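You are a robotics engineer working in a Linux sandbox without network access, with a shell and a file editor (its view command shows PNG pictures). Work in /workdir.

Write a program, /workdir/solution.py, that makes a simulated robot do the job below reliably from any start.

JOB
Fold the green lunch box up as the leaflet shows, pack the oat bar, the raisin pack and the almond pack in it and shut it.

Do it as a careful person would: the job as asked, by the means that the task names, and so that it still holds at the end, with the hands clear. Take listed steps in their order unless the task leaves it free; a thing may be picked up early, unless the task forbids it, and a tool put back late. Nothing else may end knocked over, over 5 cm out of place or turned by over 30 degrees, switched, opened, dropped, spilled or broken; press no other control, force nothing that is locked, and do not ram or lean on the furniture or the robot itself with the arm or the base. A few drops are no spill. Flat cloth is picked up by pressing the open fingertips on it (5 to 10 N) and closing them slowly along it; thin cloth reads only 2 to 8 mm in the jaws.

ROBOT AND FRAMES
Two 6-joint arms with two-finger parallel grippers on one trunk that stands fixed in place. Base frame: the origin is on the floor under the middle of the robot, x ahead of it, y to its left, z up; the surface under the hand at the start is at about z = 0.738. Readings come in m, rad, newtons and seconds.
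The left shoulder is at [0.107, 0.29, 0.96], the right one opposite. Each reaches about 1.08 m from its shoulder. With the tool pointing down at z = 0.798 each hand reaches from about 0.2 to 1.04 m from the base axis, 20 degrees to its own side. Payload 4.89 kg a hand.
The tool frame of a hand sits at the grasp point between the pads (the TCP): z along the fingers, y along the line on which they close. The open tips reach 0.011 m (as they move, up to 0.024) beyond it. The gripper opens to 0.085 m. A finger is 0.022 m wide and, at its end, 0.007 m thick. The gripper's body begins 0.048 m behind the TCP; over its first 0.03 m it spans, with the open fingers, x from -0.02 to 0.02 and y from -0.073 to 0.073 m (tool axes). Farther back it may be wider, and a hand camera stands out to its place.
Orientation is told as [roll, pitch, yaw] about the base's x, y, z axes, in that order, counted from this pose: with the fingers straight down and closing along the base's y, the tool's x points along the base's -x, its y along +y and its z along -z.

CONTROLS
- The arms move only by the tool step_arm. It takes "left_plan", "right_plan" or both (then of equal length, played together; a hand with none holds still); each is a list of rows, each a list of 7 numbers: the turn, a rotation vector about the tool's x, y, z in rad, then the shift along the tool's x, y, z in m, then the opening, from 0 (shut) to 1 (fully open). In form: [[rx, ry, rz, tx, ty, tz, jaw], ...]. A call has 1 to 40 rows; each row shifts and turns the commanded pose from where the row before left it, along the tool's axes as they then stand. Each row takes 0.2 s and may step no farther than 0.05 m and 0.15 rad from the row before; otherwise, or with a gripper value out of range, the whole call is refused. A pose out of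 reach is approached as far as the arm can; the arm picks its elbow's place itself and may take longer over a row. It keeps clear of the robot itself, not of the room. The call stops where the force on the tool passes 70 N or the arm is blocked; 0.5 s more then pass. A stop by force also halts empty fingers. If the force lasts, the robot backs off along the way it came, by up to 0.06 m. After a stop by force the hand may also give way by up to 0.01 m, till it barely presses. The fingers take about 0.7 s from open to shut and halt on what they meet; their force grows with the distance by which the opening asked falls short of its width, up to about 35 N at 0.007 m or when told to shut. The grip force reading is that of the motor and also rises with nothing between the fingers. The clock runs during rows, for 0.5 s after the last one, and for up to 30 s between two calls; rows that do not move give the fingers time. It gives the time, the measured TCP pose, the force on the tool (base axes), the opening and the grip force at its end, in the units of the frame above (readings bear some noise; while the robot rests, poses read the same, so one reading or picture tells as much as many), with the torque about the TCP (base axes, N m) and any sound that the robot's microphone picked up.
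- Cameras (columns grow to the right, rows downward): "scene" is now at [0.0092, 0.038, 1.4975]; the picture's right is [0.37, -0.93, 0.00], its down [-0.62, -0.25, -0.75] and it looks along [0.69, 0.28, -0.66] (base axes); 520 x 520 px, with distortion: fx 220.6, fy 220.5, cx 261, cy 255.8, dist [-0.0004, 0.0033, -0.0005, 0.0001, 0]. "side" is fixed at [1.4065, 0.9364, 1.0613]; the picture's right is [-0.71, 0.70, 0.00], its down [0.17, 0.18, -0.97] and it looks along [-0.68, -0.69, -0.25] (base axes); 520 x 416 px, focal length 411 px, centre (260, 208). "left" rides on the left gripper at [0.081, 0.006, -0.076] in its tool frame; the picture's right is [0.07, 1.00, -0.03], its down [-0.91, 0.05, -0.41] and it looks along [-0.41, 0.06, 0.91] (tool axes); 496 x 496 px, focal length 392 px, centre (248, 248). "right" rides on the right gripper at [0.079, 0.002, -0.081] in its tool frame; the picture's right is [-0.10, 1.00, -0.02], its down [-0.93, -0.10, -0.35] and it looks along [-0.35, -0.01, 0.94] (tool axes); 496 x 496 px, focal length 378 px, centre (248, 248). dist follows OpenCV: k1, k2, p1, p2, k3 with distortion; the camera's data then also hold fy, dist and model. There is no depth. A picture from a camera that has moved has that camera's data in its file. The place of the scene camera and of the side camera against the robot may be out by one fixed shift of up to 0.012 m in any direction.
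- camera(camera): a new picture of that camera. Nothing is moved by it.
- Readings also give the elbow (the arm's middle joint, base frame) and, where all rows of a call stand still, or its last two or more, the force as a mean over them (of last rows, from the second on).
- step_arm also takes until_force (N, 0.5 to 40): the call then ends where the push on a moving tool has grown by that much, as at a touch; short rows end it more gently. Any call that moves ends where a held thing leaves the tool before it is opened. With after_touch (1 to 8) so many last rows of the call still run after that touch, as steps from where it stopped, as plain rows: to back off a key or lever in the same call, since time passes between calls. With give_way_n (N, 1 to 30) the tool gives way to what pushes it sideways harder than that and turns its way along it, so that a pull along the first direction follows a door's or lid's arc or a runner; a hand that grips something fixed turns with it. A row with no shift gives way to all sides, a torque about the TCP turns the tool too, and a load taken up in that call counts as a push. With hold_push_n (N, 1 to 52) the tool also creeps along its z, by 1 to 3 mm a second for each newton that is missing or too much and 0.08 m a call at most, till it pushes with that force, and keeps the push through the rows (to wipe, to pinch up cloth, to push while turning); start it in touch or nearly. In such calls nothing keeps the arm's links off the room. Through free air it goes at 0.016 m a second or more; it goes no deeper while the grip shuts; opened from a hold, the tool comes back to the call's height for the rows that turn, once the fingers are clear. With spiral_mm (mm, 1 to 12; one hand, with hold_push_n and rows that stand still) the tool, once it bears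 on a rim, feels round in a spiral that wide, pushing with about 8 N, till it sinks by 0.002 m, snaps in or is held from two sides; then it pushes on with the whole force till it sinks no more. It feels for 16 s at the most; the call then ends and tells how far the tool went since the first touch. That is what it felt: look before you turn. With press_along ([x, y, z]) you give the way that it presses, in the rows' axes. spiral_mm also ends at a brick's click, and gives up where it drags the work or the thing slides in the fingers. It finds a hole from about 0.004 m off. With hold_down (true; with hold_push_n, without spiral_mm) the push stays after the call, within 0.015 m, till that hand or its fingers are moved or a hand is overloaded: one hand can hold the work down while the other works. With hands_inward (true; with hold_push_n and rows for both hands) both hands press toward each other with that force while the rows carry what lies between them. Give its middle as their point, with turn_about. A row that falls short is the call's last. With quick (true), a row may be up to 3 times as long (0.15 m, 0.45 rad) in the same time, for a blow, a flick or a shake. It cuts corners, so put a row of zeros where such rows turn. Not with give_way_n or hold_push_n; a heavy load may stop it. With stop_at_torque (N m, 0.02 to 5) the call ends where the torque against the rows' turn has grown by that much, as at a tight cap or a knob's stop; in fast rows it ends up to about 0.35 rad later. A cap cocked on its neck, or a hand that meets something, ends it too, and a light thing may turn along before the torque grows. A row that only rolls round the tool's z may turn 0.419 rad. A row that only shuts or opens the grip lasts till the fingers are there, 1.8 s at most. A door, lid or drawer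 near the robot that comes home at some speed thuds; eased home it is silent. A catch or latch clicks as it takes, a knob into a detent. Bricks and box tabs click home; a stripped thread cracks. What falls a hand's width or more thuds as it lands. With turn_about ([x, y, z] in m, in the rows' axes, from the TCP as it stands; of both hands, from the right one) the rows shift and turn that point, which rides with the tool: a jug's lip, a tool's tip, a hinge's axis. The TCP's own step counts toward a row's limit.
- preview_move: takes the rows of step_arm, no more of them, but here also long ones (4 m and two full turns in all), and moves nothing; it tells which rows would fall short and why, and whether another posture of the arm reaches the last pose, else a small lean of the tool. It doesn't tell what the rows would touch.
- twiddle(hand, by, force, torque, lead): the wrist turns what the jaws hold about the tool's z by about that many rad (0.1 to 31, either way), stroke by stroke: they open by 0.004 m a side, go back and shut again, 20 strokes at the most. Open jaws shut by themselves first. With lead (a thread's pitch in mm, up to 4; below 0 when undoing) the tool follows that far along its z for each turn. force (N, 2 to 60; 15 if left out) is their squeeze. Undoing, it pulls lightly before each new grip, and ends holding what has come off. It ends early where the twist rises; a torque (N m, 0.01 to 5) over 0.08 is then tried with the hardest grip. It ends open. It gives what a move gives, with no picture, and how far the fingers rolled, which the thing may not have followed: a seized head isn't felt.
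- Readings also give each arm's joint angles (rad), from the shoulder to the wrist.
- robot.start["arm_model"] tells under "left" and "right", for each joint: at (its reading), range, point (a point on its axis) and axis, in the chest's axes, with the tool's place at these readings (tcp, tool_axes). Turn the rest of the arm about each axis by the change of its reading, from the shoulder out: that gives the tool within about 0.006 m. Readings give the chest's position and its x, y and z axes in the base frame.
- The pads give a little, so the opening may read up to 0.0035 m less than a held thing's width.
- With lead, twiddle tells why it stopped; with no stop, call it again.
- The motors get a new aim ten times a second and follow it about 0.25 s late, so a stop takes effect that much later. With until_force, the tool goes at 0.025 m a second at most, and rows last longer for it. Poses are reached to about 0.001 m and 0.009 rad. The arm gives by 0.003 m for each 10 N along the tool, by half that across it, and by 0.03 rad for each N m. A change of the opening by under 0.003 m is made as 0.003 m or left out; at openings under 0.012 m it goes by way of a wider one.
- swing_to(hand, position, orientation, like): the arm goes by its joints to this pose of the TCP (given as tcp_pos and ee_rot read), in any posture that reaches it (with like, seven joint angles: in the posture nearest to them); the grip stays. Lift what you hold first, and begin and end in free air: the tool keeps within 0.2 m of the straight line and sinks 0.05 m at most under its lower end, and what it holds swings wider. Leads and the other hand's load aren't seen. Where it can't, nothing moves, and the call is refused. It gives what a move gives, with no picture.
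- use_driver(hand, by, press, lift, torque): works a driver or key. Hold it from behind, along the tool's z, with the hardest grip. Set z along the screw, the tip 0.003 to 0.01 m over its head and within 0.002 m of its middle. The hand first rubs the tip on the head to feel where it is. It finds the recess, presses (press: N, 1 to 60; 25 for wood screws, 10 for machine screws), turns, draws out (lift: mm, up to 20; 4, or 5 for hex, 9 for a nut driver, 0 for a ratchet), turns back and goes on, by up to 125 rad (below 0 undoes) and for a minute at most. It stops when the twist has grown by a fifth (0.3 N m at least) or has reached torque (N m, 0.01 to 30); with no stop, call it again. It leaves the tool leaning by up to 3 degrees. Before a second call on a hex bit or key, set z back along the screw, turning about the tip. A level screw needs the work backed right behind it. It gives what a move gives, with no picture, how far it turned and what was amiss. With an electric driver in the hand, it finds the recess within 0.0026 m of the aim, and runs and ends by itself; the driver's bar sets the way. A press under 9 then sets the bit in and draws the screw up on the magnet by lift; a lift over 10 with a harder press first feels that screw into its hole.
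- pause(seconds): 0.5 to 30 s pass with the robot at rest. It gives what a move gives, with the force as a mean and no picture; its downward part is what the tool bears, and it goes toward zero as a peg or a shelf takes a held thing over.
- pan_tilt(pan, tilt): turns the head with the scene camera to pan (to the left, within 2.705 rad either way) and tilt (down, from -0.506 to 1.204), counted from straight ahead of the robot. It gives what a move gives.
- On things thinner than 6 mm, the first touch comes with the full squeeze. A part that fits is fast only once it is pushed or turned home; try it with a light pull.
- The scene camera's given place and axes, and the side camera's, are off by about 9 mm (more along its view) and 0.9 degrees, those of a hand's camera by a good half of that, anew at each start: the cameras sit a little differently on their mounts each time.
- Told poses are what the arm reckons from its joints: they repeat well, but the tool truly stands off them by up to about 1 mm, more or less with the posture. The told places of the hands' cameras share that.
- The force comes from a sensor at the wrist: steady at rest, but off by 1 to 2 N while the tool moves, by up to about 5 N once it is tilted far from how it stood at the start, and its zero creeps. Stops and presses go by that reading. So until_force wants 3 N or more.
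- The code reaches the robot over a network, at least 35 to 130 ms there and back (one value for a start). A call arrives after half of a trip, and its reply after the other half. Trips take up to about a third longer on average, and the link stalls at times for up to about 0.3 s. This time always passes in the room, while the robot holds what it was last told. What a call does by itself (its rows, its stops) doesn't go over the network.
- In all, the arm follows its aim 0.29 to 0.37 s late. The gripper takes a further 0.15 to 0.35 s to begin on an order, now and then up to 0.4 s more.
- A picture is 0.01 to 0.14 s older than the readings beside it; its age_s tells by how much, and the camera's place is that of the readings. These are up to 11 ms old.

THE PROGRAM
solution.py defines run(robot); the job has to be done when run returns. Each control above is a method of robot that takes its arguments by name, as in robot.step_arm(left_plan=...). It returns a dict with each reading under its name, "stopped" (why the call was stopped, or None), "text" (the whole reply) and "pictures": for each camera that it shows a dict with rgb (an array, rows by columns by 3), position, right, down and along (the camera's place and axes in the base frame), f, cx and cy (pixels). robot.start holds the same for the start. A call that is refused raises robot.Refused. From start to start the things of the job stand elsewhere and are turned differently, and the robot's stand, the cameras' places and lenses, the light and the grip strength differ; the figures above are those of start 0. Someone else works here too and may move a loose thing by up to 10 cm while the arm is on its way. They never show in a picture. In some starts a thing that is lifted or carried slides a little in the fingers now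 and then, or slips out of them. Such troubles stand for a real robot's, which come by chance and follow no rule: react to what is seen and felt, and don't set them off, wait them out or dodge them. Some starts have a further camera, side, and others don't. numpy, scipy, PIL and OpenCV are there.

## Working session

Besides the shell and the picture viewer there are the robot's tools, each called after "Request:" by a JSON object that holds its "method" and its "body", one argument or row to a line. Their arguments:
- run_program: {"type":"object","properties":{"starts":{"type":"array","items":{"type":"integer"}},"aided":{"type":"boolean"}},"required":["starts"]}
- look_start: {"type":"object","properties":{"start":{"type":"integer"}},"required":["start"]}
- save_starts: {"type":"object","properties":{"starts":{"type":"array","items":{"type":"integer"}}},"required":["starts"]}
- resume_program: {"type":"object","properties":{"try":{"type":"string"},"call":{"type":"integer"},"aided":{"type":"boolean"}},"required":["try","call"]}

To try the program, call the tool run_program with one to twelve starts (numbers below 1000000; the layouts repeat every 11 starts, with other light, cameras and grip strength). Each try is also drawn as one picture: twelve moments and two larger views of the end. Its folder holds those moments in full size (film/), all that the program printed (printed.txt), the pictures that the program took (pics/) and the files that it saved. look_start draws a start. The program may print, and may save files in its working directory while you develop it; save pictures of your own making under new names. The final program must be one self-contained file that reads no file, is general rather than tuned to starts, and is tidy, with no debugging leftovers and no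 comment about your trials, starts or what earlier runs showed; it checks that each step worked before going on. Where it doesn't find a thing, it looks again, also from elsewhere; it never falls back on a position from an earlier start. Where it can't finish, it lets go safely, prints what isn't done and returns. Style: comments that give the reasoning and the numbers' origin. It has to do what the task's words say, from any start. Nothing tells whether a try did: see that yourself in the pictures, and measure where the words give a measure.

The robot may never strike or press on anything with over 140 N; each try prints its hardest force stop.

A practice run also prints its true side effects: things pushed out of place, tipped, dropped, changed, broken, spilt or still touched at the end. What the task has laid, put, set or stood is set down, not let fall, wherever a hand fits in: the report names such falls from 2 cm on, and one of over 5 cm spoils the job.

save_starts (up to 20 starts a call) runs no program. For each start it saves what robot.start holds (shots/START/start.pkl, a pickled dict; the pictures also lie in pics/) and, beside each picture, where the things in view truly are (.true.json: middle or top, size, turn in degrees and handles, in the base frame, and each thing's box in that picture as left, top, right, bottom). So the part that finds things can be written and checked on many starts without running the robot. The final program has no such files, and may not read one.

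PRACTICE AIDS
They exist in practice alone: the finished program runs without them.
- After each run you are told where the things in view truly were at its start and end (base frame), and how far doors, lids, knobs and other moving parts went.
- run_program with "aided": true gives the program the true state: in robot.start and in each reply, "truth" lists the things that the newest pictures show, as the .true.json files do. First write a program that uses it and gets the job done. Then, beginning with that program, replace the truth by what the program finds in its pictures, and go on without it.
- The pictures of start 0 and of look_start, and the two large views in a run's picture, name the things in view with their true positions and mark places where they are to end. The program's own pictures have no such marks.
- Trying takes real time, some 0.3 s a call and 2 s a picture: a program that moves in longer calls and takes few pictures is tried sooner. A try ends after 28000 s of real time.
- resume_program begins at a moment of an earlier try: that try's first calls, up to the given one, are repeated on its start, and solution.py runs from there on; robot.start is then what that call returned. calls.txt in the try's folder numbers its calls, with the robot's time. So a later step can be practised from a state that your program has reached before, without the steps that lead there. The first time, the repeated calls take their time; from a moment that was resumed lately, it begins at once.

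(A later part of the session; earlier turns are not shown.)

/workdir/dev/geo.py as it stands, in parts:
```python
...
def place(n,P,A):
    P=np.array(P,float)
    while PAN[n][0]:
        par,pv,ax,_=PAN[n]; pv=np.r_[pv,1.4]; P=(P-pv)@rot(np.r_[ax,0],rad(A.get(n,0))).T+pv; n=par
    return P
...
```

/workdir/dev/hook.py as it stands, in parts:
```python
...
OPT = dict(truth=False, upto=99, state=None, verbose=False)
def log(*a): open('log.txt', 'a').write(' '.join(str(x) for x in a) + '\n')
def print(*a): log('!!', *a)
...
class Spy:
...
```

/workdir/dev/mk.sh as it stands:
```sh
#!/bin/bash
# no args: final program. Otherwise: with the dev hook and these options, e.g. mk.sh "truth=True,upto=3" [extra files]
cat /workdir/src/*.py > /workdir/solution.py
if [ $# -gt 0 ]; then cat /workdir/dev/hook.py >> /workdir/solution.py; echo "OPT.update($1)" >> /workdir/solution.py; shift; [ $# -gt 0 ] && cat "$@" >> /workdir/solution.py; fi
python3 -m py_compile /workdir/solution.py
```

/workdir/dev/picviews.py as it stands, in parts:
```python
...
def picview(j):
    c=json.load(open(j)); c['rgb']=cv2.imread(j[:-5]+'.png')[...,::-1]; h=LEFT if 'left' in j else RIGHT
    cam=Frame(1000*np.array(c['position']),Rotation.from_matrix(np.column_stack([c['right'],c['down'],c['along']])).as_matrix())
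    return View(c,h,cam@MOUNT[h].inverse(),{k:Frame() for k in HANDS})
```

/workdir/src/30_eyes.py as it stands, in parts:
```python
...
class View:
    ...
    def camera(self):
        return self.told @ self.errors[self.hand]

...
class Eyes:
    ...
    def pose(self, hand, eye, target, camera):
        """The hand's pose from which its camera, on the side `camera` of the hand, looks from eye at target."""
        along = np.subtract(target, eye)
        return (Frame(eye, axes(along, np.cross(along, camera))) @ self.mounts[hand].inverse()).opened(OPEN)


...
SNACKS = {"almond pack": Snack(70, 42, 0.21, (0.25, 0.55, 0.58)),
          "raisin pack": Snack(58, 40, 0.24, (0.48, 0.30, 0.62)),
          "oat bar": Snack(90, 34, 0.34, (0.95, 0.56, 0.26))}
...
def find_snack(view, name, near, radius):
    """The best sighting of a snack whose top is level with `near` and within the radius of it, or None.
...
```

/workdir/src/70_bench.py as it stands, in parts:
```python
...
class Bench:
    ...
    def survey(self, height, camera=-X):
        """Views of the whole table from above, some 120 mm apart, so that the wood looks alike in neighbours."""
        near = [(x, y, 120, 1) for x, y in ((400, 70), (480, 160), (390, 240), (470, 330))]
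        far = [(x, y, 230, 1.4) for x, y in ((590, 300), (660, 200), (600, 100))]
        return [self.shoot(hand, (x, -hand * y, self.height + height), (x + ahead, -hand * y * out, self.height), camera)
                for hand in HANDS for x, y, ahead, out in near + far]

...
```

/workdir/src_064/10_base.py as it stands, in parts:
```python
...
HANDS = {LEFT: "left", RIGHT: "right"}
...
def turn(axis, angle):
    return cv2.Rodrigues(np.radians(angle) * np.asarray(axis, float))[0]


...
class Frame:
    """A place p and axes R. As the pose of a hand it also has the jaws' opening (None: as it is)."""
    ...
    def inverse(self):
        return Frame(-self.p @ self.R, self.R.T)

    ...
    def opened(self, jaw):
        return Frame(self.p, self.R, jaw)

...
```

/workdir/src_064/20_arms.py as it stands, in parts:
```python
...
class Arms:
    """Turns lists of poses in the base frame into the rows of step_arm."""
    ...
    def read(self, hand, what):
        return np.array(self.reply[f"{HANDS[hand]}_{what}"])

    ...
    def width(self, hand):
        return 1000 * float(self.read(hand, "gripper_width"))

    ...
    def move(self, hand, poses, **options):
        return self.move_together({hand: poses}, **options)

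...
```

Request:
{"method": "resume_program", "body": {
  "try": "064_start147",
  "call": 58
}}

```text
start 147: the program ran to its end; ended at 171 s after 31 calls; force stops 0; side effects: lb oats broken; the hand isn't clear of lb oats; picture: runs/072_start147/film.png
truly, at the start (base frame, m): green lunch box middle [0.739, 0.381, 0.739], turned -141.0 degrees; oat bar middle [0.623, 0.13, 0.745], turned -39.0 degrees; green lunch box inside top [0.741, 0.378, 0.74], turned -141.0 degrees; raisin pack middle [1.096, 0.502, 0.746], turned 5.0 degrees; almond pack middle [0.843, 0.581, 0.745], turned 169.0 degrees; green lunch box right inner wall middle [0.6, 0.267, 0.739], turned to -0.0 degrees (shut 90.0, open 0.0); green lunch box right front ear middle [0.602, 0.373, 0.739], turned to 0.0 degrees (shut 90.0, open 0.0); green lunch box right wall top middle [0.623, 0.287, 0.739], turned to -0.0 degrees (shut 90.0, open 0.0); green lunch box right back ear middle [0.704, 0.249, 0.739], turned to -0.0 degrees (shut 90.0, open 0.0); green lunch box right outer wall middle [0.647, 0.306, 0.739], turned to 0.0 degrees (shut 90.0, open 0.0); green lunch box right lid wing middle [0.765, 0.192, 0.739], turned to 0.0 degrees (shut 90.0, open 0.0); green lunch box front wall middle [0.687, 0.444, 0.739], turned to -0.0 degrees (shut 90.0, open 0.0)
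truly, at the end (base frame, m): green lunch box middle [0.739, 0.381, 0.739], turned -141.0 degrees; oat bar middle [0.624, 0.132, 0.745], turned -40.0 degrees; green lunch box inside top [0.741, 0.378, 0.74], turned -141.0 degrees; raisin pack middle [1.096, 0.502, 0.746], turned 5.0 degrees; almond pack middle [0.919, 0.595, 0.745], turned 170.0 degrees; green lunch box right back ear middle [0.704, 0.249, 0.739], turned to 0.0 degrees (shut 90.0, open 0.0); green lunch box right inner wall middle [0.6, 0.267, 0.739], turned to -0.0 degrees (shut 90.0, open 0.0); green lunch box right lid wing middle [0.765, 0.192, 0.739], turned to -0.0 degrees (shut 90.0, open 0.0); green lunch box right wall top middle [0.623, 0.287, 0.739], turned to -0.0 degrees (shut 90.0, open 0.0); green lunch box right outer wall middle [0.647, 0.306, 0.739], turned to 0.0 degrees (shut 90.0, open 0.0); green lunch box lid middle [0.841, 0.256, 0.739], turned to -0.0 degrees (shut 90.0, open 0.0); green lunch box right front ear middle [0.602, 0.373, 0.739], turned to 0.0 degrees (shut 90.0, open 0.0); green lunch box back wall middle [0.79, 0.318, 0.739], turned to 0.0 degrees (shut 90.0, open 0.0); green lunch box tuck flap middle [0.889, 0.197, 0.739], turned to -0.0 degrees (shut 90.0, open 0.0); green lunch box front wall middle [0.687, 0.444, 0.739], turned to 0.0 degrees (shut 90.0, open 0.0); green lunch box left lid wing middle [0.919, 0.318, 0.739], turned to 0.0 degrees (shut 90.0, open 0.0)
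truly, parts that move: green lunch box right inner wall turns from 90 (shut) to 0 (open) degrees: -0 at the start, -0 to -0 on the way, -0 at the end; green lunch box right front ear turns from 90 (shut) to 0 (open) degrees: 0 at the start, 0 to 0 on the way, 0 at the end; green lunch box right wall top turns from 90 (shut) to 0 (open) degrees: -0 at the start, -0 to -0 on the way, -0 at the end; green lunch box right back ear turns from 90 (shut) to 0 (open) degrees: -0 at the start, -0 to -0 on the way, 0 at the end; green lunch box right outer wall turns from 90 (shut) to 0 (open) degrees: 0 at the start, 0 to 0 on the way, 0 at the end; green lunch box right lid wing turns from 90 (shut) to 0 (open) degrees: 0 at the start, 0 to 0 on the way, -0 at the end; green lunch box front wall turns from 90 (shut) to 0 (open) degrees: -0 at the start, -0 to -0 on the way, 0 at the end; green lunch box lid turns from 90 (shut) to 0 (open) degrees: -0 at the start, -0 to -0 on the way, -0 at the end
```

```bash
cd /workdir; cat $(ls -d runs/* | tail -1)/log.txt
```

```text
   >> 10 ['stopped in row 1 (right hand): the held thing left the tool; the commanded pose is now the measured one']
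0 36.9:37.3/0(1.3) 35.9:36.3/0(1.3) 34.9:35.6/1(1.3) 33.9:34.0/0(3.0) 32.9:32.7/0(1.3) 31.9:32.3/2(1.3)
   >> 30 ['heard: crack', 'stopped in row 1 (right hand): the held thing left the tool; the commanded pose is now the measured one']
1 37.1:37.3/0(1.1) 36.1:36.3/0(1.3) 35.1:35.3/0(1.1) 34.1:34.3/0(1.1) 33.1:33.3/0(1.1) 32.1:32.7/1(1.2) 31.1:31.7/0(2.9)
```

```bash
cd /workdir; cat > /tmp/x.py <<'E'

def run(robot):
    global SPY; SPY = Spy(robot); OPT['verbose'] = True
    a = Arms(SPY); hand = min(HANDS, key=a.width); g0 = a.aim[hand]; rng = np.random.default_rng(2)
    for i, F in enumerate((10, 10, 8, 8, 12, 12, 6, 6, 2, 2)):
        t = SPY.t; a.reply = SPY.twiddle(hand=HANDS[hand], by=0.1 * (-1) ** i, force=F)
        d = g0.inverse() @ a.pose(hand)
        log(F, '%.1f/%.0f(%.1f)' % (a.width(hand), a.read(hand, 'grasp_force'), SPY.t - t), d.p, round(d.yaw, 1), [l for l in a.reply['text'].split('\n') if not l.startswith(('left', 'right', 'chest', 'head', 'time'))] if i < 2 else '')
E
dev/mk.sh "truth=False" dev/resume.py /tmp/x.py
```

```text
(no output)
```

Request:
{"method": "resume_program", "body": {
  "try": "064_start147",
  "call": 58
}}

```text
start 147: the program ran to its end; ended at 183 s after 11 calls; force stops 0; side effects: lb oats broken; the hand isn't clear of lb oats; picture: runs/073_start147/film.png
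truly, at the start (base frame, m): green lunch box middle [0.739, 0.381, 0.739], turned -141.0 degrees; oat bar middle [0.623, 0.13, 0.745], turned -39.0 degrees; green lunch box inside top [0.741, 0.378, 0.74], turned -141.0 degrees; raisin pack middle [1.096, 0.502, 0.746], turned 5.0 degrees; almond pack middle [0.843, 0.581, 0.745], turned 169.0 degrees; green lunch box right inner wall middle [0.6, 0.267, 0.739], turned to -0.0 degrees (shut 90.0, open 0.0); green lunch box right front ear middle [0.602, 0.373, 0.739], turned to 0.0 degrees (shut 90.0, open 0.0); green lunch box right wall top middle [0.623, 0.287, 0.739], turned to -0.0 degrees (shut 90.0, open 0.0); green lunch box right back ear middle [0.704, 0.249, 0.739], turned to -0.0 degrees (shut 90.0, open 0.0); green lunch box right outer wall middle [0.647, 0.306, 0.739], turned to 0.0 degrees (shut 90.0, open 0.0); green lunch box right lid wing middle [0.765, 0.192, 0.739], turned to 0.0 degrees (shut 90.0, open 0.0); green lunch box front wall middle [0.687, 0.444, 0.739], turned to -0.0 degrees (shut 90.0, open 0.0)
truly, at the end (base frame, m): green lunch box middle [0.739, 0.381, 0.739], turned -141.0 degrees; oat bar middle [0.624, 0.132, 0.745], turned -39.0 degrees; green lunch box inside top [0.741, 0.378, 0.74], turned -141.0 degrees; raisin pack middle [1.096, 0.502, 0.746], turned 5.0 degrees; almond pack middle [0.919, 0.595, 0.745], turned 170.0 degrees; green lunch box right back ear middle [0.704, 0.249, 0.739], turned to 0.0 degrees (shut 90.0, open 0.0); green lunch box right inner wall middle [0.6, 0.267, 0.739], turned to -0.0 degrees (shut 90.0, open 0.0); green lunch box right lid wing middle [0.765, 0.192, 0.739], turned to -0.0 degrees (shut 90.0, open 0.0); green lunch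 box right wall top middle [0.623, 0.287, 0.739], turned to -0.0 degrees (shut 90.0, open 0.0); green lunch box right outer wall middle [0.647, 0.306, 0.739], turned to 0.0 degrees (shut 90.0, open 0.0); green lunch box lid middle [0.841, 0.256, 0.739], turned to -0.0 degrees (shut 90.0, open 0.0); green lunch box right front ear middle [0.602, 0.373, 0.739], turned to 0.0 degrees (shut 90.0, open 0.0); green lunch box back wall middle [0.79, 0.318, 0.739], turned to 0.0 degrees (shut 90.0, open 0.0); green lunch box tuck flap middle [0.889, 0.197, 0.739], turned to -0.0 degrees (shut 90.0, open 0.0); green lunch box front wall middle [0.687, 0.444, 0.739], turned to 0.0 degrees (shut 90.0, open 0.0); green lunch box left lid wing middle [0.919, 0.318, 0.739], turned to 0.0 degrees (shut 90.0, open 0.0)
truly, parts that move: green lunch box right inner wall turns from 90 (shut) to 0 (open) degrees: -0 at the start, -0 to -0 on the way, -0 at the end; green lunch box right front ear turns from 90 (shut) to 0 (open) degrees: 0 at the start, 0 to 0 on the way, 0 at the end; green lunch box right wall top turns from 90 (shut) to 0 (open) degrees: -0 at the start, -0 to -0 on the way, -0 at the end; green lunch box right back ear turns from 90 (shut) to 0 (open) degrees: -0 at the start, -0 to -0 on the way, 0 at the end; green lunch box right outer wall turns from 90 (shut) to 0 (open) degrees: 0 at the start, 0 to 0 on the way, 0 at the end; green lunch box right lid wing turns from 90 (shut) to 0 (open) degrees: 0 at the start, 0 to 0 on the way, -0 at the end; green lunch box front wall turns from 90 (shut) to 0 (open) degrees: -0 at the start, -0 to -0 on the way, 0 at the end; green lunch box lid turns from 90 (shut) to 0 (open) degrees: -0 at the start, -0 to -0 on the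 way, -0 at the end
```

```bash
cd /workdir; cat $(ls -d runs/* | tail -1)/log.txt; for r in runs/054_* runs/055_*; do grep -hE " oat box| pick " $r/log.txt | grep -B1 -E "pick.*\[0\.0(8[3-9]|9)" | grep -v '^--' | sed -E 's/.*(s[01]\.[0-9]+).*/\1/; s/.*jaw/jaw/' | tr '\n' ' '; echo; done
```

```text
   >> 2 ['heard: crack']
10 37.3/0(5.6) [-0.   0.1 -1. ] 5.8 ['heard: crack', 'fingers rolled: 0.105', 'strokes: 1']
10 36.0/0(5.6) [-0.1  0.1 -1.1] 0.1 ['fingers rolled: -0.105', 'strokes: 1']
8 36.3/0(5.3) [ 0.1  0.  -0.6] 5.9 
8 36.3/0(5.4) [ 0.1  0.1 -0.7] 0.4 
12 36.0/0(5.6) [ 0.2 -0.1 -0.9] 5.9 
12 36.0/0(5.3) [ 0.2 -0.  -1. ] 0.1 
6 36.0/0(5.3) [ 0.2 -0.1 -1.1] 5.9 
6 36.3/0(5.4) [-0.1 -0.3 -0.7] 0.2 
2 36.0/0(5.3) [-0.  -0.4 -0.8] 5.9 
2 36.0/0(5.3) [-0.4 -0.5 -1.1] 0.1 
s1.06 jaw 33.8 w 33.6 F 30 [0.094, 0.036, 0.016] s1.04 jaw 31.0 w 34.0 F 13 [0.094, 0.036, 0.016] 
s0.98 jaw 28.8 w 31.7 F 13 [0.086, 0.032, 0.015] 
s1.04 jaw 31.5 w 33.5 F 6 [0.091, 0.035, 0.015] 
jaw 35.9 w 38.4 F 6 [0.065, 0.039, 0.015] jaw 28.7 w 31.6 F 8 [0.085, 0.032, 0.016] 
jaw 40.7 w 42.4 F 11 [0.062, 0.043, 0.017] jaw 28.9 w 31.2 F 14 [0.086, 0.032, 0.016] 
jaw 36.9 w 39.3 F 7 [0.066, 0.04, 0.016] jaw 32.8 w 35.3 F 8 [0.095, 0.036, 0.017] s1.08 jaw 32.8 w 34.7 F 8 [0.095, 0.036, 0.017] 
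s0.99 jaw 29.0 w 30.8 F 7 [0.083, 0.031, 0.016] 
jaw 31.8 w 34.4 F 12 [0.097, 0.037, 0.015] s1.08 jaw 29.7 w 34.4 F 19 [0.097, 0.037, 0.015] 
s1.01 jaw 30.5 w 32.9 F 6 [0.089, 0.034, 0.017] 
jaw 29.7 w 31.6 F 9 [0.085, 0.032, 0.015] s0.99 jaw 27.1 w 30.8 F 22 [0.085, 0.032, 0.015] 
s0.96 jaw 26.9 w 31.2 F 12 [0.085, 0.032, 0.017] 
jaw 35.3 w 38.4 F 12 [0.065, 0.039, 0.015] jaw 28.3 w 31.2 F 11 [0.085, 0.032, 0.016] s0.97 jaw 28.9 w 31.2 F 10 [0.085, 0.032, 0.016] 
jaw 38.0 w 42.3 F 16 [0.062, 0.043, 0.017] jaw 24.8 w 27.1 F 8 [0.086, 0.032, 0.016] s0.94 jaw 24.5 w 26.9 F 11 [0.086, 0.032, 0.016] s0.93 jaw 23.4 w 26.9 F 15 [0.086, 0.032, 0.016] 
jaw 35.3 w 38.8 F 14 [0.066, 0.04, 0.016] jaw 31.8 w 34.8 F 12 [0.095, 0.036, 0.017] s1.08 jaw 31.9 w 34.8 F 12 [0.095, 0.036, 0.017] s1.08 jaw 30.9 w 34.8 F 13 [0.095, 0.036, 0.017] 
s0.94 jaw 28.4 w 30.7 F 7 [0.083, 0.031, 0.016] 
jaw 32.8 w 36.0 F 10 [0.097, 0.037, 0.015] 
s1.01 jaw 30.5 w 32.6 F 10 [0.089, 0.034, 0.017] 
jaw 27.4 w 31.2 F 12 [0.085, 0.032, 0.015] s0.97 jaw 28.9 w 31.2 F 8 [0.085, 0.032, 0.015] 
s0.97 jaw 27.4 w 31.2 F 11 [0.085, 0.032, 0.017] 
s1.04 jaw 31.1 w 33.5 F 7 [0.091, 0.035, 0.015] 
s1.05 jaw 29.1 w 34.9 F 11 [0.094, 0.036, 0.016] 
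jaw 34.8 w 38.4 F 8 [0.065, 0.039, 0.015] jaw 25.9 w 31.2 F 11 [0.085, 0.032, 0.016] 
jaw 37.8 w 42.5 F 14 [0.062, 0.043, 0.017] jaw 27.6 w 31.7 F 12 [0.086, 0.032, 0.016] s1.00 jaw 27.6 w 31.7 F 13 [0.086, 0.032, 0.016] 
```

```bash
cd /workdir; cat dev/picviews.py dev/test_snack.py dev/load.py; grep -n "def spot_blank" -A28 src/80_fold.py; ls shots | tr '\n' ' '; nproc; ls runs/063_start120
```

```text
exec(open('/workdir/dev/load.py').read()); import json
MOUNT={LEFT:Frame([81,6,-76],Rotation.from_matrix(np.column_stack([[.07,1,-.03],[-.91,.05,-.41],[-.41,.06,.91]])).as_matrix()),RIGHT:Frame([79,2,-81],Rotation.from_matrix(np.column_stack([[-.1,1,-.02],[-.93,-.1,-.35],[-.35,-.01,.94]])).as_matrix())}
def picview(j):
    c=json.load(open(j)); c['rgb']=cv2.imread(j[:-5]+'.png')[...,::-1]; h=LEFT if 'left' in j else RIGHT
    cam=Frame(1000*np.array(c['position']),Rotation.from_matrix(np.column_stack([c['right'],c['down'],c['along']])).as_matrix())
    return View(c,h,cam@MOUNT[h].inverse(),{k:Frame() for k in HANDS})
import sys,glob,time; sys.path.insert(0,'/workdir/dev')
from lay import *
from multiprocessing import Pool
for f in sorted(glob.glob('/workdir/src/*.py')): exec(open(f).read())
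cv2.setNumThreads(1)
def one(s):
    d,th=truth(s); o=[]
    for h,c in HANDS.items():
        tool=Frame(1000*np.array(d[c+'_tcp_pos']),np.diag([-1.,1,-1])); v=View(d['pictures'][c],h,tool,{h:Frame()})
        for n in SNACKS:
            t=th[n]; p=1000*np.array([*t['centre'][:2],t['foot_top_z'][1]]); F=Frame(p,turn(Z,t['yaw']))
            q=v.pixels(F([(a*500*t['size'][0],b*500*t['size'][1],0) for a in(-1,1) for b in(-1,1)])).astype(int)
            vis=sum(0<=a<496 and 0<=b<496 and v.free[b,a]>0 for a,b in q)
            r=find_snack(v,n,[tool.p[0]+150,tool.p[1],p[2]],400)
            if r: e=F.inverse()@r.place; o.append((s,c,n,vis,round(e.p[0]),round(e.p[1]),round(e.yaw),round(r.scale*SNACKS[n].length-1000*t['size'][0]),round(float(r.score),2)))
            elif vis==4: o.append((s,c,n,'MISS',round(np.linalg.norm(p-v.camera.p))))
    return o
if __name__=='__main__':
    t=time.time(); R=sum(Pool().map(one,sorted(map(int,os.listdir('/workdir/shots')))),[]); print(time.time()-t,os.cpu_count())
    ok=[r for r in R if r[3]!='MISS' and max(map(abs,r[4:7]))<22]
    print(len(ok),'err sd',np.std([r[4:8] for r in ok],0),'mean',np.mean([r[4:8] for r in ok],0),'score',np.percentile([r[8] for r in ok],[0,5,25,50]))
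    for r in R:
        if r not in ok: print(r)
import sys,glob,time,pickle
for f in sorted(glob.glob('/workdir/src/*.py')): exec(open(f).read())
np.set_printoptions(precision=1,suppress=True,linewidth=200)
h_=open('/workdir/dev/hook.py').read(); exec(h_[h_.index('def tname'):h_.index('class Spy')])
def mkviews(raws,er=None):
    er={h:Frame(*e) for h,e in er.items()} if er else {h:Frame() for h in HANDS}
    return [View({**p,'rgb':cv2.imdecode(p['png'],1)},h,Frame(*t),er) for p,h,t in raws]
def mkbox(b): return Box(Frame(b[0],turn(Z,b[1])),b[2])
3:def spot_blank(bench):
4-    """Survey the table for the blank, if need be from two heights; gives the views."""
5-    for height in (540, 620):
6-        views = bench.survey(height)
7-        bench.box = Table(views, bench.height).find_blank()
8-        if bench.box:
9-            return views
10-    raise Setback("the blank is nowhere to be seen")
11-
12-
13-def sight_blank(bench, hand, *guesses):
14-    """Look for the flat blank near these places, else over the whole table."""
15-    middle = guesses[-1]([0, 60, 0])
16-    views = [bench.shoot(hand, middle + [x, -hand * y, 480], middle) for x, y in ((-200, 120), (-120, -30))]
17-    bench.box, quality = max((fit_box(views, Box(guess)) for guess in guesses), key=lambda fit: fit[1])
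18-    if quality < 0.85:
19-        spot_blank(bench)
20-
21-
22-def feel_height(bench):
23-    """Touch the blank, which tells the table's height if the blank was still under the fingers."""
24-    for _ in range(3):
25-        place = bench.box.place
26-        probe = tip(place(CARD * Z), camera=-X, jaw=OPEN)
27-        hand = max(HANDS, key=lambda hand: bench.room.reach(hand, probe.p, probe.R))
28-        bench.travel_alone(hand, probe.back(30))
29-        touched = bench.arms.touch(hand, probe.back(-30))
30-        if touched:
31-            place = place.moved((touched.p - probe.p) * Z)
0 1 10 102 11 12 13 14 142 147 15 16 17 18 19 2 20 21 22 23 24 25 26 27 28 29 3 30 31 32 33 34 35 36 37 38 39 4 40 41 42 43 44 45 46 47 48 49 5 50 52 57 58 59 6 61 63 68 69 7 70 72 74 79 8 80 81 83 85 9 90 91 92 94 2
calls.txt
film
film.png
fits.pkl
log.txt
pics
printed.txt
solution.py
survey.pkl
```

Request:
{"method": "save_starts", "body": {
  "starts": [120,121,122,123,124,125,126,127,128,129,130,135]
}}

```text
shots/120: start.pkl, pics/000_scene.true.json, pics/000_right.true.json, pics/000_left.true.json, pics/000_side.true.json
shots/121: start.pkl, pics/000_scene.true.json, pics/000_right.true.json, pics/000_left.true.json, pics/000_side.true.json
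shots/122: start.pkl, pics/000_scene.true.json, pics/000_right.true.json, pics/000_left.true.json, pics/000_side.true.json
shots/123: start.pkl, pics/000_scene.true.json, pics/000_right.true.json, pics/000_left.true.json, pics/000_side.true.json
shots/124: start.pkl, pics/000_scene.true.json, pics/000_right.true.json, pics/000_left.true.json, pics/000_side.true.json
shots/125: start.pkl, pics/000_scene.true.json, pics/000_right.true.json, pics/000_left.true.json, pics/000_side.true.json
shots/126: start.pkl, pics/000_scene.true.json, pics/000_right.true.json, pics/000_left.true.json, pics/000_side.true.json
shots/127: start.pkl, pics/000_scene.true.json, pics/000_right.true.json, pics/000_left.true.json, pics/000_side.true.json
shots/128: start.pkl, pics/000_scene.true.json, pics/000_right.true.json, pics/000_left.true.json, pics/000_side.true.json
shots/129: start.pkl, pics/000_scene.true.json, pics/000_right.true.json, pics/000_left.true.json, pics/000_side.true.json
shots/130: start.pkl, pics/000_scene.true.json, pics/000_right.true.json, pics/000_left.true.json, pics/000_side.true.json
shots/135: start.pkl, pics/000_scene.true.json, pics/000_right.true.json, pics/000_left.true.json, pics/000_side.true.json
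```

```bash
cd /workdir && cat > dev/test_scale.py <<'E'
exec(open('/workdir/dev/picviews.py').read()); import os
from multiprocessing import Pool
cv2.setNumThreads(1)
def one(run):
    s=run.split('start')[1]; T={}
    for f in glob.glob(f'/workdir/shots/{s}/pics/*.true.json'):
        d=json.load(open(f)); T.update({x['name']:x for x in (d['things'] if isinstance(d,dict) else d)})
    H=pickle.load(open(run+'/survey.pkl','rb'))['height']; F=pickle.load(open(run+'/fits.pkl','rb')); er={h:Frame(*e) for h,e in F[-1]['errors'].items()}
    js=sorted(j for j in glob.glob(run+'/pics/*.json') if not os.path.basename(j).startswith('000') and 'true' not in j); ns=[int(os.path.basename(j).split('_')[0]) for j in js]
    pair=[n-1 in ns or n+1 in ns for n in ns]; cal=next(i for i in range(16,len(ns)) if pair[i]); out=[]
    for i,j in enumerate(js):
        if i>=16 and pair[i]: continue
        v=picview(j)
        if i>cal: v.errors.update(er)
        for n in SNACKS:
            if n not in T: continue
            e,a=v.camera.p,v.camera.R[:,2]; p=e+a*(H+16-e[2])/a[2] if i>=16 else np.r_[1000*np.array(T[n]['centre'][:2]),H+16]
            r=find_snack(v,n,p,50)
            if r: out.append((s,n,i,'survey' if i<16 else 'cal' if i>cal else 'raw',np.linalg.norm(r.place.p-e),r.scale/(1000*T[n]['size'][0]/SNACKS[n].length),r.score,T[n]['size'],j,r.place.p,1000*T[n]['foot_top_z'][1]-H-16))
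    return out
if __name__=='__main__':
    pickle.dump(sum(Pool(2).map(one,sys.argv[1:],1),[]),open('/tmp/scale.pkl','wb'))
E
time python3 dev/test_scale.py runs/054_* runs/063_*; python3 - <<'E'
import pickle,numpy as np
R=pickle.load(open('/tmp/scale.pkl','rb'))
for n in ('oat bar','raisin pack','almond pack'):
    print(n, 'w/l', np.mean([r[7][1]/r[7][0] for r in R if r[1]==n]).round(4))
    for k,lo,hi in (('survey',0,550),('survey',550,999),('raw',0,250),('cal',0,250),('raw',250,999),('cal',250,999)):
        x=np.array([r[5] for r in R if r[1]==n and r[3]==k and lo<r[4]<hi])
        if len(x): print(' ',k,lo,len(x),np.percentile(x,[0,5,25,50,75,95,100]).round(3))
    print('  survey median by run',np.sort([np.median([r[5] for r in R if r[1]==n and r[3]=='survey' and r[0]==s] or [0]) for s in {r[0] for r in R}]).round(3))
E
```

```text
oat bar w/l 0.3774
  survey 0 38 [0.976 0.983 1.007 1.015 1.025 1.043 1.067]
  survey 550 81 [0.793 0.917 0.999 1.012 1.027 1.044 1.052]
  raw 0 12 [0.958 0.96  0.979 1.007 1.026 1.072 1.105]
  cal 0 29 [0.896 0.966 1.008 1.025 1.035 1.097 1.129]
  raw 250 11 [0.949 0.962 0.99  1.013 1.021 1.047 1.052]
  cal 250 107 [0.927 1.004 1.021 1.041 1.072 1.128 1.139]
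  survey median by run [0.923 0.985 0.998 1.    1.001 1.004 1.009 1.009 1.01  1.011 1.011 1.011
 1.012 1.013 1.013 1.022 1.024 1.027 1.027 1.029 1.029 1.032 1.033]
raisin pack w/l 0.687
  survey 0 27 [0.975 0.978 0.994 1.011 1.028 1.052 1.052]
  survey 550 73 [0.826 0.956 0.988 1.004 1.018 1.035 1.062]
  raw 0 9 [0.975 0.977 0.985 1.013 1.03  1.037 1.039]
  cal 0 30 [0.94  0.998 1.003 1.015 1.024 1.053 1.057]
  raw 250 9 [0.999 1.    1.004 1.015 1.021 1.047 1.063]
  cal 250 87 [0.865 0.957 1.004 1.014 1.023 1.069 1.17 ]
  survey median by run [0.954 0.957 0.979 0.98  0.984 0.985 0.992 0.993 0.993 1.003 1.004 1.006
 1.008 1.01  1.011 1.016 1.02  1.02  1.024 1.025 1.027 1.028 1.052]
almond pack w/l 0.5978
  survey 0 26 [0.964 0.98  0.987 1.    1.005 1.012 1.013]
  survey 550 61 [0.879 0.97  0.986 0.996 1.005 1.017 1.238]
  raw 0 10 [0.946 0.956 0.989 1.009 1.02  1.041 1.048]
  cal 0 41 [0.85  0.875 0.97  0.989 1.004 1.026 1.15 ]
  raw 250 10 [0.974 0.978 0.986 0.995 1.007 1.043 1.058]
  cal 250 208 [0.783 0.822 0.988 0.999 1.063 1.196 1.238]
  survey median by run [0.972 0.972 0.978 0.984 0.986 0.986 0.988 0.991 0.992 0.993 0.999 1.
 1.    1.    1.001 1.003 1.004 1.008 1.015 1.016 1.016 1.017 1.019]
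real	3m30.620s
user	6m43.370s
sys	0m1.929s
```

```bash
cd /workdir && python3 - <<'E'
import pickle,numpy as np
R=pickle.load(open('/tmp/scale.pkl','rb'))
for s in sorted({r[0] for r in R},key=int):
    Q=[r for r in R if r[0]==s and r[1]=='oat bar']
    print(s,'dz%.0f'%Q[0][10],' '.join('%+.0f(%.0f)'%(100*r[5]-100,100*r[6]) for r in Q if r[3]=='survey'),'|',' '.join('%s%+.0f(%.0f)'%(r[3][0] if r[4]>250 else r[3][0].upper(),100*r[5]-100,100*r[6]) for r in Q if r[3]!='survey'))
E
```

```text
0 dz1 +3(96) +2(96) | c+1(96) c+1(96) C+1(96) c+1(96) C+0(90) c-1(96) C-0(93) c+5(94) c+9(93) c+4(75)
1 dz-2 +1(94) | c+3(94) c+2(94) C+1(96) c+8(95) c+10(91) c+4(74)
2 dz0 +2(93) -0(94) +1(95) +1(94) +1(95) | R-2(93) r+0(94) c+2(94)
3 dz0 +7(95) +4(96) +5(95) +5(95) +4(96) +1(95) +2(95) +2(95) -2(70) +2(96) | R+11(95) r+5(94) c+2(94)
4 dz1 +2(96) +3(97) +3(97) +2(97) +3(96) -2(72) +3(96) +2(96) -6(68) -12(65) | R+3(82) r+2(96) c+3(96) c+2(95) C+3(95) c+7(90) c+9(87) c+7(79)
5 dz1 +3(95) +3(95) +0(70) | c+5(94) c+7(92) C+7(88) c+5(94) C+6(87) c+7(90) c+14(86)
6 dz-1 -2(95) +1(94) +1(94) +2(95) -1(95) -21(79) +0(96) | R-3(95) r-2(96) c-0(96) c+0(96) C+0(94) c+6(95) c+7(89) c+4(77)
7 dz1 +1(97) +1(76) -8(65) | c+2(97) c+2(97) C+3(97) c+6(94) c+13(93) c+1(76)
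8 dz-1 +1(96) +3(98) +5(97) +3(97) +4(96) +3(95) +4(96) +1(97) +1(95) -0(95) | R+4(72) r+4(89) c-7(60) c+4(89) C+13(61) c+7(88) C+6(84) c+9(93) c+12(93) c+7(79)
9 dz0 +2(84) +3(97) +4(97) | c+2(97) c+2(97) C+6(84) c+2(97) C+11(88) c+7(94) c+14(94) c+1(80)
10 dz-1 +3(94) -7(70) | c+2(95) c+3(95) C+3(95) c+8(94) c+9(92)
120 dz-1 -16(63) +1(92) -8(71) | c+3(93) c+3(93) C+2(95) c+8(94) c+12(92)
121 dz1 +4(94) +3(94) | c+1(95) c+1(95) C+2(95) c+2(95) C-3(89) c+5(94) c+9(93) c+6(73)
122 dz-1 +1(95) | c+2(95) c+2(95) C+1(97) c+8(95) c+9(89) c+3(76)
123 dz0 +1(96) +1(96) +1(96) +2(96) | R+0(96) r+1(96) c+2(96)
124 dz0 +1(96) +1(96) +1(96) -11(61) +1(95) +3(95) +2(95) +3(94) +0(70) | R+0(96) r+0(95) c+2(95) c+2(95) C+3(93) c+8(95) c+13(94) c+6(70)
125 dz1 -2(93) +2(95) +2(95) +1(94) +1(93) +2(94) +3(95) -1(93) -8(67) | R-4(63) r-2(95) c+2(92) c+1(95) C-4(88) c+6(93) c+1(90) c+4(78)
126 dz-0 +0(94) +1(94) -0(92) | c+3(94) c+3(95) C+3(95) c+2(95) C+3(94) c+7(91) c+13(90) c+5(75)
127 dz-1 +0(96) +3(96) +3(95) -6(64) +3(96) +0(95) +1(95) +2(96) | R+1(95) R-4(84) r-5(80) c-4(80) c-5(82) C-10(82) c+7(94) c+7(91)
128 dz1 +0(97) -0(96) | c+1(97) C+0(82) c+1(97) C+2(97) c+5(93) c+13(94) c+7(76)
129 dz-1 +2(97) -0(97) +0(97) -1(96) +1(96) +1(96) +1(96) +2(96) -1(65) +2(96) | R+3(96) r+2(96) c+2(96) c+2(96) C+1(96) c+9(93) c+12(95) c+12(74)
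130 dz-0 +3(96) +3(96) | c+2(96) c+2(96) C+2(96) c+2(96) C+3(94) c+6(94) c+13(94) c+9(79)
135 dz0 -0(96) +0(96) -0(96) -0(96) -0(96) +5(96) +4(96) +4(95) -4(62) +4(73) | R+2(90) r+2(94) c+3(95) c+3(95) C+4(93) c+6(93) c+12(95) c+5(68)
```

```bash
cd /workdir; cat > /tmp/x.py <<'E'

def run(robot):
    global SPY; SPY = Spy(robot); OPT['verbose'] = True
    a = Arms(SPY); hand = min(HANDS, key=a.width); g0 = a.aim[hand]; rng = np.random.default_rng(2); out = []
    for i, j in enumerate(list(np.arange(32, 33.71, 0.05)) + [31.5, 31, 30.5, 30, 29.5, 29, 28]):
        g = g0 @ Frame([0, (-1) ** i * 1.5 * (i > 0), 0], turn(Z, rng.uniform(-1.5, 1.5) * (i > 0)))
        a.move(hand, [a.aim[hand].opened(47)] * 2 + [g.opened(47)] * 2); a.move(hand, [g.opened(j)] * 10)
        out.append('%.2f:%.1f/%.0f' % (j, a.width(hand), a.read(hand, 'grasp_force')))
        if a.width(hand) < j + 1 or 'crack' in a.reply['text']: break
    log(*out)
E
dev/mk.sh "truth=False" dev/resume.py /tmp/x.py
```

```text
(no output)
```

Request:
{"method": "resume_program", "body": {
  "try": "064_start147",
  "call": 58
}}

```text
start 147: the program ran to its end; ended at 294 s after 66 calls; force stops 0; side effects: lb oats broken; the hand isn't clear of lb oats; picture: runs/075_start147/film.png
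truly, at the start (base frame, m): green lunch box middle [0.739, 0.381, 0.739], turned -141.0 degrees; oat bar middle [0.623, 0.13, 0.745], turned -39.0 degrees; green lunch box inside top [0.741, 0.378, 0.74], turned -141.0 degrees; raisin pack middle [1.096, 0.502, 0.746], turned 5.0 degrees; almond pack middle [0.843, 0.581, 0.745], turned 169.0 degrees; green lunch box right inner wall middle [0.6, 0.267, 0.739], turned to -0.0 degrees (shut 90.0, open 0.0); green lunch box right front ear middle [0.602, 0.373, 0.739], turned to 0.0 degrees (shut 90.0, open 0.0); green lunch box right wall top middle [0.623, 0.287, 0.739], turned to -0.0 degrees (shut 90.0, open 0.0); green lunch box right back ear middle [0.704, 0.249, 0.739], turned to -0.0 degrees (shut 90.0, open 0.0); green lunch box right outer wall middle [0.647, 0.306, 0.739], turned to 0.0 degrees (shut 90.0, open 0.0); green lunch box right lid wing middle [0.765, 0.192, 0.739], turned to 0.0 degrees (shut 90.0, open 0.0); green lunch box front wall middle [0.687, 0.444, 0.739], turned to -0.0 degrees (shut 90.0, open 0.0)
truly, at the end (base frame, m): green lunch box middle [0.739, 0.381, 0.739], turned -141.0 degrees; oat bar middle [0.622, 0.134, 0.745], turned -40.0 degrees; green lunch box inside top [0.741, 0.378, 0.74], turned -141.0 degrees; raisin pack middle [1.096, 0.502, 0.746], turned 5.0 degrees; almond pack middle [0.919, 0.595, 0.745], turned 170.0 degrees; green lunch box right back ear middle [0.704, 0.249, 0.739], turned to 0.0 degrees (shut 90.0, open 0.0); green lunch box right inner wall middle [0.6, 0.267, 0.739], turned to -0.0 degrees (shut 90.0, open 0.0); green lunch box right lid wing middle [0.765, 0.192, 0.739], turned to -0.0 degrees (shut 90.0, open 0.0); green lunch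 box right wall top middle [0.623, 0.287, 0.739], turned to -0.0 degrees (shut 90.0, open 0.0); green lunch box right outer wall middle [0.647, 0.306, 0.739], turned to 0.0 degrees (shut 90.0, open 0.0); green lunch box lid middle [0.841, 0.256, 0.739], turned to -0.0 degrees (shut 90.0, open 0.0); green lunch box right front ear middle [0.602, 0.373, 0.739], turned to 0.0 degrees (shut 90.0, open 0.0); green lunch box back wall middle [0.79, 0.318, 0.739], turned to 0.0 degrees (shut 90.0, open 0.0); green lunch box tuck flap middle [0.889, 0.197, 0.739], turned to -0.0 degrees (shut 90.0, open 0.0); green lunch box front wall middle [0.687, 0.444, 0.739], turned to 0.0 degrees (shut 90.0, open 0.0); green lunch box left lid wing middle [0.919, 0.318, 0.739], turned to 0.0 degrees (shut 90.0, open 0.0)
truly, parts that move: green lunch box right inner wall turns from 90 (shut) to 0 (open) degrees: -0 at the start, -0 to -0 on the way, -0 at the end; green lunch box right front ear turns from 90 (shut) to 0 (open) degrees: 0 at the start, 0 to 0 on the way, 0 at the end; green lunch box right wall top turns from 90 (shut) to 0 (open) degrees: -0 at the start, -0 to -0 on the way, -0 at the end; green lunch box right back ear turns from 90 (shut) to 0 (open) degrees: -0 at the start, -0 to -0 on the way, 0 at the end; green lunch box right outer wall turns from 90 (shut) to 0 (open) degrees: 0 at the start, 0 to 0 on the way, 0 at the end; green lunch box right lid wing turns from 90 (shut) to 0 (open) degrees: 0 at the start, 0 to 0 on the way, -0 at the end; green lunch box front wall turns from 90 (shut) to 0 (open) degrees: -0 at the start, -0 to -0 on the way, 0 at the end; green lunch box lid turns from 90 (shut) to 0 (open) degrees: -0 at the start, -0 to -0 on the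 way, -0 at the end
```

```bash
cd /workdir; cat $(ls -d runs/* | tail -1)/log.txt
```

```text
   >> 65 ['stopped in row 7 (right hand): the held thing left the tool; the commanded pose is now the measured one']
   >> 66 ['heard: crack']
32.00:34.7/14 32.05:34.3/15 32.10:34.3/14 32.15:34.3/15 32.20:34.7/12 32.25:34.7/12 32.30:34.7/11 32.35:34.7/11 32.40:34.7/12 32.45:34.7/11 32.50:34.7/11 32.55:34.7/11 32.60:34.7/13 32.65:34.7/12 32.70:34.7/10 32.75:34.7/9 32.80:34.7/8 32.85:34.7/9 32.90:34.7/9 32.95:34.7/10 33.00:34.7/10 33.05:34.7/9 33.10:34.7/10 33.15:34.7/10 33.20:34.7/9 33.25:34.7/10 33.30:34.7/9 33.35:34.7/9 33.40:35.3/5 33.45:34.7/9 33.50:35.3/6 33.55:34.0/0
```

```bash
cd /workdir && sed -i 's/list(np.arange(32, 33.71, 0.05)) + \[31.5, 31, 30.5, 30, 29.5, 29, 28\]/np.arange(32, 26, -0.33)/' /tmp/x.py && dev/mk.sh "truth=False" dev/resume.py /tmp/x.py
```

```text
(no output)
```

Request:
{"method": "resume_program", "body": {
  "try": "064_start147",
  "call": 58
}}

```text
start 147: the program ran to its end; ended at 207 s after 31 calls; force stops 0; side effects: lb oats broken; lb oats is still touched; picture: runs/076_start147/film.png
truly, at the start (base frame, m): green lunch box middle [0.739, 0.381, 0.739], turned -141.0 degrees; oat bar middle [0.623, 0.13, 0.745], turned -39.0 degrees; green lunch box inside top [0.741, 0.378, 0.74], turned -141.0 degrees; raisin pack middle [1.096, 0.502, 0.746], turned 5.0 degrees; almond pack middle [0.843, 0.581, 0.745], turned 169.0 degrees; green lunch box right inner wall middle [0.6, 0.267, 0.739], turned to -0.0 degrees (shut 90.0, open 0.0); green lunch box right front ear middle [0.602, 0.373, 0.739], turned to 0.0 degrees (shut 90.0, open 0.0); green lunch box right wall top middle [0.623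, 0.287, 0.739], turned to -0.0 degrees (shut 90.0, open 0.0); green lunch box right back ear middle [0.704, 0.249, 0.739], turned to -0.0 degrees (shut 90.0, open 0.0); green lunch box right outer wall middle [0.647, 0.306, 0.739], turned to 0.0 degrees (shut 90.0, open 0.0); green lunch box right lid wing middle [0.765, 0.192, 0.739], turned to 0.0 degrees (shut 90.0, open 0.0); green lunch box front wall middle [0.687, 0.444, 0.739], turned to -0.0 degrees (shut 90.0, open 0.0)
truly, at the end (base frame, m): green lunch box middle [0.739, 0.381, 0.739], turned -141.0 degrees; oat bar middle [0.625, 0.134, 0.745], turned -39.0 degrees; green lunch box inside top [0.741, 0.378, 0.74], turned -141.0 degrees; raisin pack middle [1.096, 0.502, 0.746], turned 5.0 degrees; almond pack middle [0.919, 0.595, 0.745], turned 170.0 degrees; green lunch box right back ear middle [0.704, 0.249, 0.739], turned to 0.0 degrees (shut 90.0, open 0.0); green lunch box right inner wall middle [0.6, 0.267, 0.739], turned to -0.0 degrees (shut 90.0, open 0.0); green lunch box right lid wing middle [0.765, 0.192, 0.739], turned to -0.0 degrees (shut 90.0, open 0.0); green lunch box right wall top middle [0.623, 0.287, 0.739], turned to -0.0 degrees (shut 90.0, open 0.0); green lunch box right outer wall middle [0.647, 0.306, 0.739], turned to 0.0 degrees (shut 90.0, open 0.0); green lunch box lid middle [0.841, 0.256, 0.739], turned to -0.0 degrees (shut 90.0, open 0.0); green lunch box back wall middle [0.79, 0.318, 0.739], turned to 0.0 degrees (shut 90.0, open 0.0); green lunch box right front ear middle [0.602, 0.373, 0.739], turned to 0.0 degrees (shut 90.0, open 0.0); green lunch box tuck flap middle [0.889, 0.197, 0.739], turned to -0.0 degrees (shut 90.0, open 0.0); green lunch box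 front wall middle [0.687, 0.444, 0.739], turned to 0.0 degrees (shut 90.0, open 0.0); green lunch box left lid wing middle [0.919, 0.318, 0.739], turned to 0.0 degrees (shut 90.0, open 0.0)
truly, parts that move: green lunch box right inner wall turns from 90 (shut) to 0 (open) degrees: -0 at the start, -0 to -0 on the way, -0 at the end; green lunch box right front ear turns from 90 (shut) to 0 (open) degrees: 0 at the start, 0 to 0 on the way, 0 at the end; green lunch box right wall top turns from 90 (shut) to 0 (open) degrees: -0 at the start, -0 to -0 on the way, -0 at the end; green lunch box right back ear turns from 90 (shut) to 0 (open) degrees: -0 at the start, -0 to -0 on the way, 0 at the end; green lunch box right outer wall turns from 90 (shut) to 0 (open) degrees: 0 at the start, 0 to 0 on the way, 0 at the end; green lunch box right lid wing turns from 90 (shut) to 0 (open) degrees: 0 at the start, 0 to 0 on the way, -0 at the end; green lunch box front wall turns from 90 (shut) to 0 (open) degrees: -0 at the start, -0 to -0 on the way, 0 at the end; green lunch box lid turns from 90 (shut) to 0 (open) degrees: -0 at the start, -0 to -0 on the way, -0 at the end
```

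```bash
cd /workdir; cat $(ls -d runs/* | tail -1)/log.txt; grep -h " pick " runs/05[45]_*/log.txt | python3 -c "
import sys,re,numpy as np
o=[]
for l in sys.stdin:
    m=re.search(r'jaw (\S+) w (\S+) F (\S+) \[(\S+), (\S+),',l)
    if m:
        j,w,F,L,W=map(float,m.groups()); r=W/L; W=1000*L*(0.3774 if r<.45 else .5978 if r<.64 else .687); o.append((round(W-j,1),F))
print(sorted(o))"
```

```text
   >> 31 ['heard: crack']
32.00:34.3/16 31.67:34.3/17 31.34:34.0/16 31.01:34.0/18 30.68:34.0/18 30.35:34.0/19 30.02:33.3/19 29.69:33.3/19 29.36:33.3/21 29.03:32.3/19 28.70:32.3/23 28.37:32.0/24 28.04:32.0/24 27.71:31.7/21 27.38:31.4/21
[(1.7, 30.0), (1.8, 6.0), (1.9, 11.0), (2.0, 7.0), (2.2, 7.0), (2.3, 6.0), (2.3, 7.0), (2.4, 7.0), (2.4, 9.0), (2.6, 7.0), (2.8, 6.0), (2.8, 9.0), (2.9, 7.0), (2.9, 7.0), (2.9, 7.0), (3.0, 6.0), (3.0, 11.0), (3.1, 6.0), (3.1, 7.0), (3.1, 8.0), (3.1, 8.0), (3.1, 10.0), (3.1, 10.0), (3.1, 14.0), (3.2, 7.0), (3.2, 8.0), (3.2, 10.0), (3.3, 14.0), (3.4, 8.0), (3.4, 9.0), (3.4, 10.0), (3.4, 11.0), (3.5, 8.0), (3.5, 9.0), (3.5, 11.0), (3.5, 11.0), (3.5, 12.0), (3.6, 9.0), (3.6, 11.0), (3.6, 12.0), (3.6, 14.0), (3.7, 13.0), (3.7, 17.0), (3.7, 18.0), (3.8, 7.0), (3.8, 10.0), (3.8, 10.0), (3.8, 11.0), (4.0, 12.0), (4.1, 8.0), (4.1, 10.0), (4.1, 12.0), (4.1, 20.0), (4.2, 10.0), (4.2, 10.0), (4.2, 14.0), (4.3, 9.0), (4.3, 14.0), (4.4, 6.0), (4.4, 11.0), (4.5, 13.0), (4.6, 14.0), (4.6, 16.0), (4.7, 9.0), (4.7, 11.0), (4.7, 12.0), (4.7, 12.0), (4.7, 13.0), (4.7, 14.0), (4.7, 14.0), (4.8, 12.0), (4.8, 12.0), (4.8, 13.0), (4.8, 14.0), (4.9, 12.0), (4.9, 13.0), (5.0, 13.0), (5.0, 19.0), (5.0, 22.0), (5.1, 12.0), (5.1, 20.0), (5.2, 12.0), (5.3, 11.0), (5.4, 13.0), (5.5, 10.0), (5.5, 11.0), (5.9, 16.0), (6.2, 11.0), (6.3, 12.0), (6.4, 11.0), (6.9, 19.0), (7.7, 8.0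), (8.0, 11.0), (9.1, 15.0)]
```

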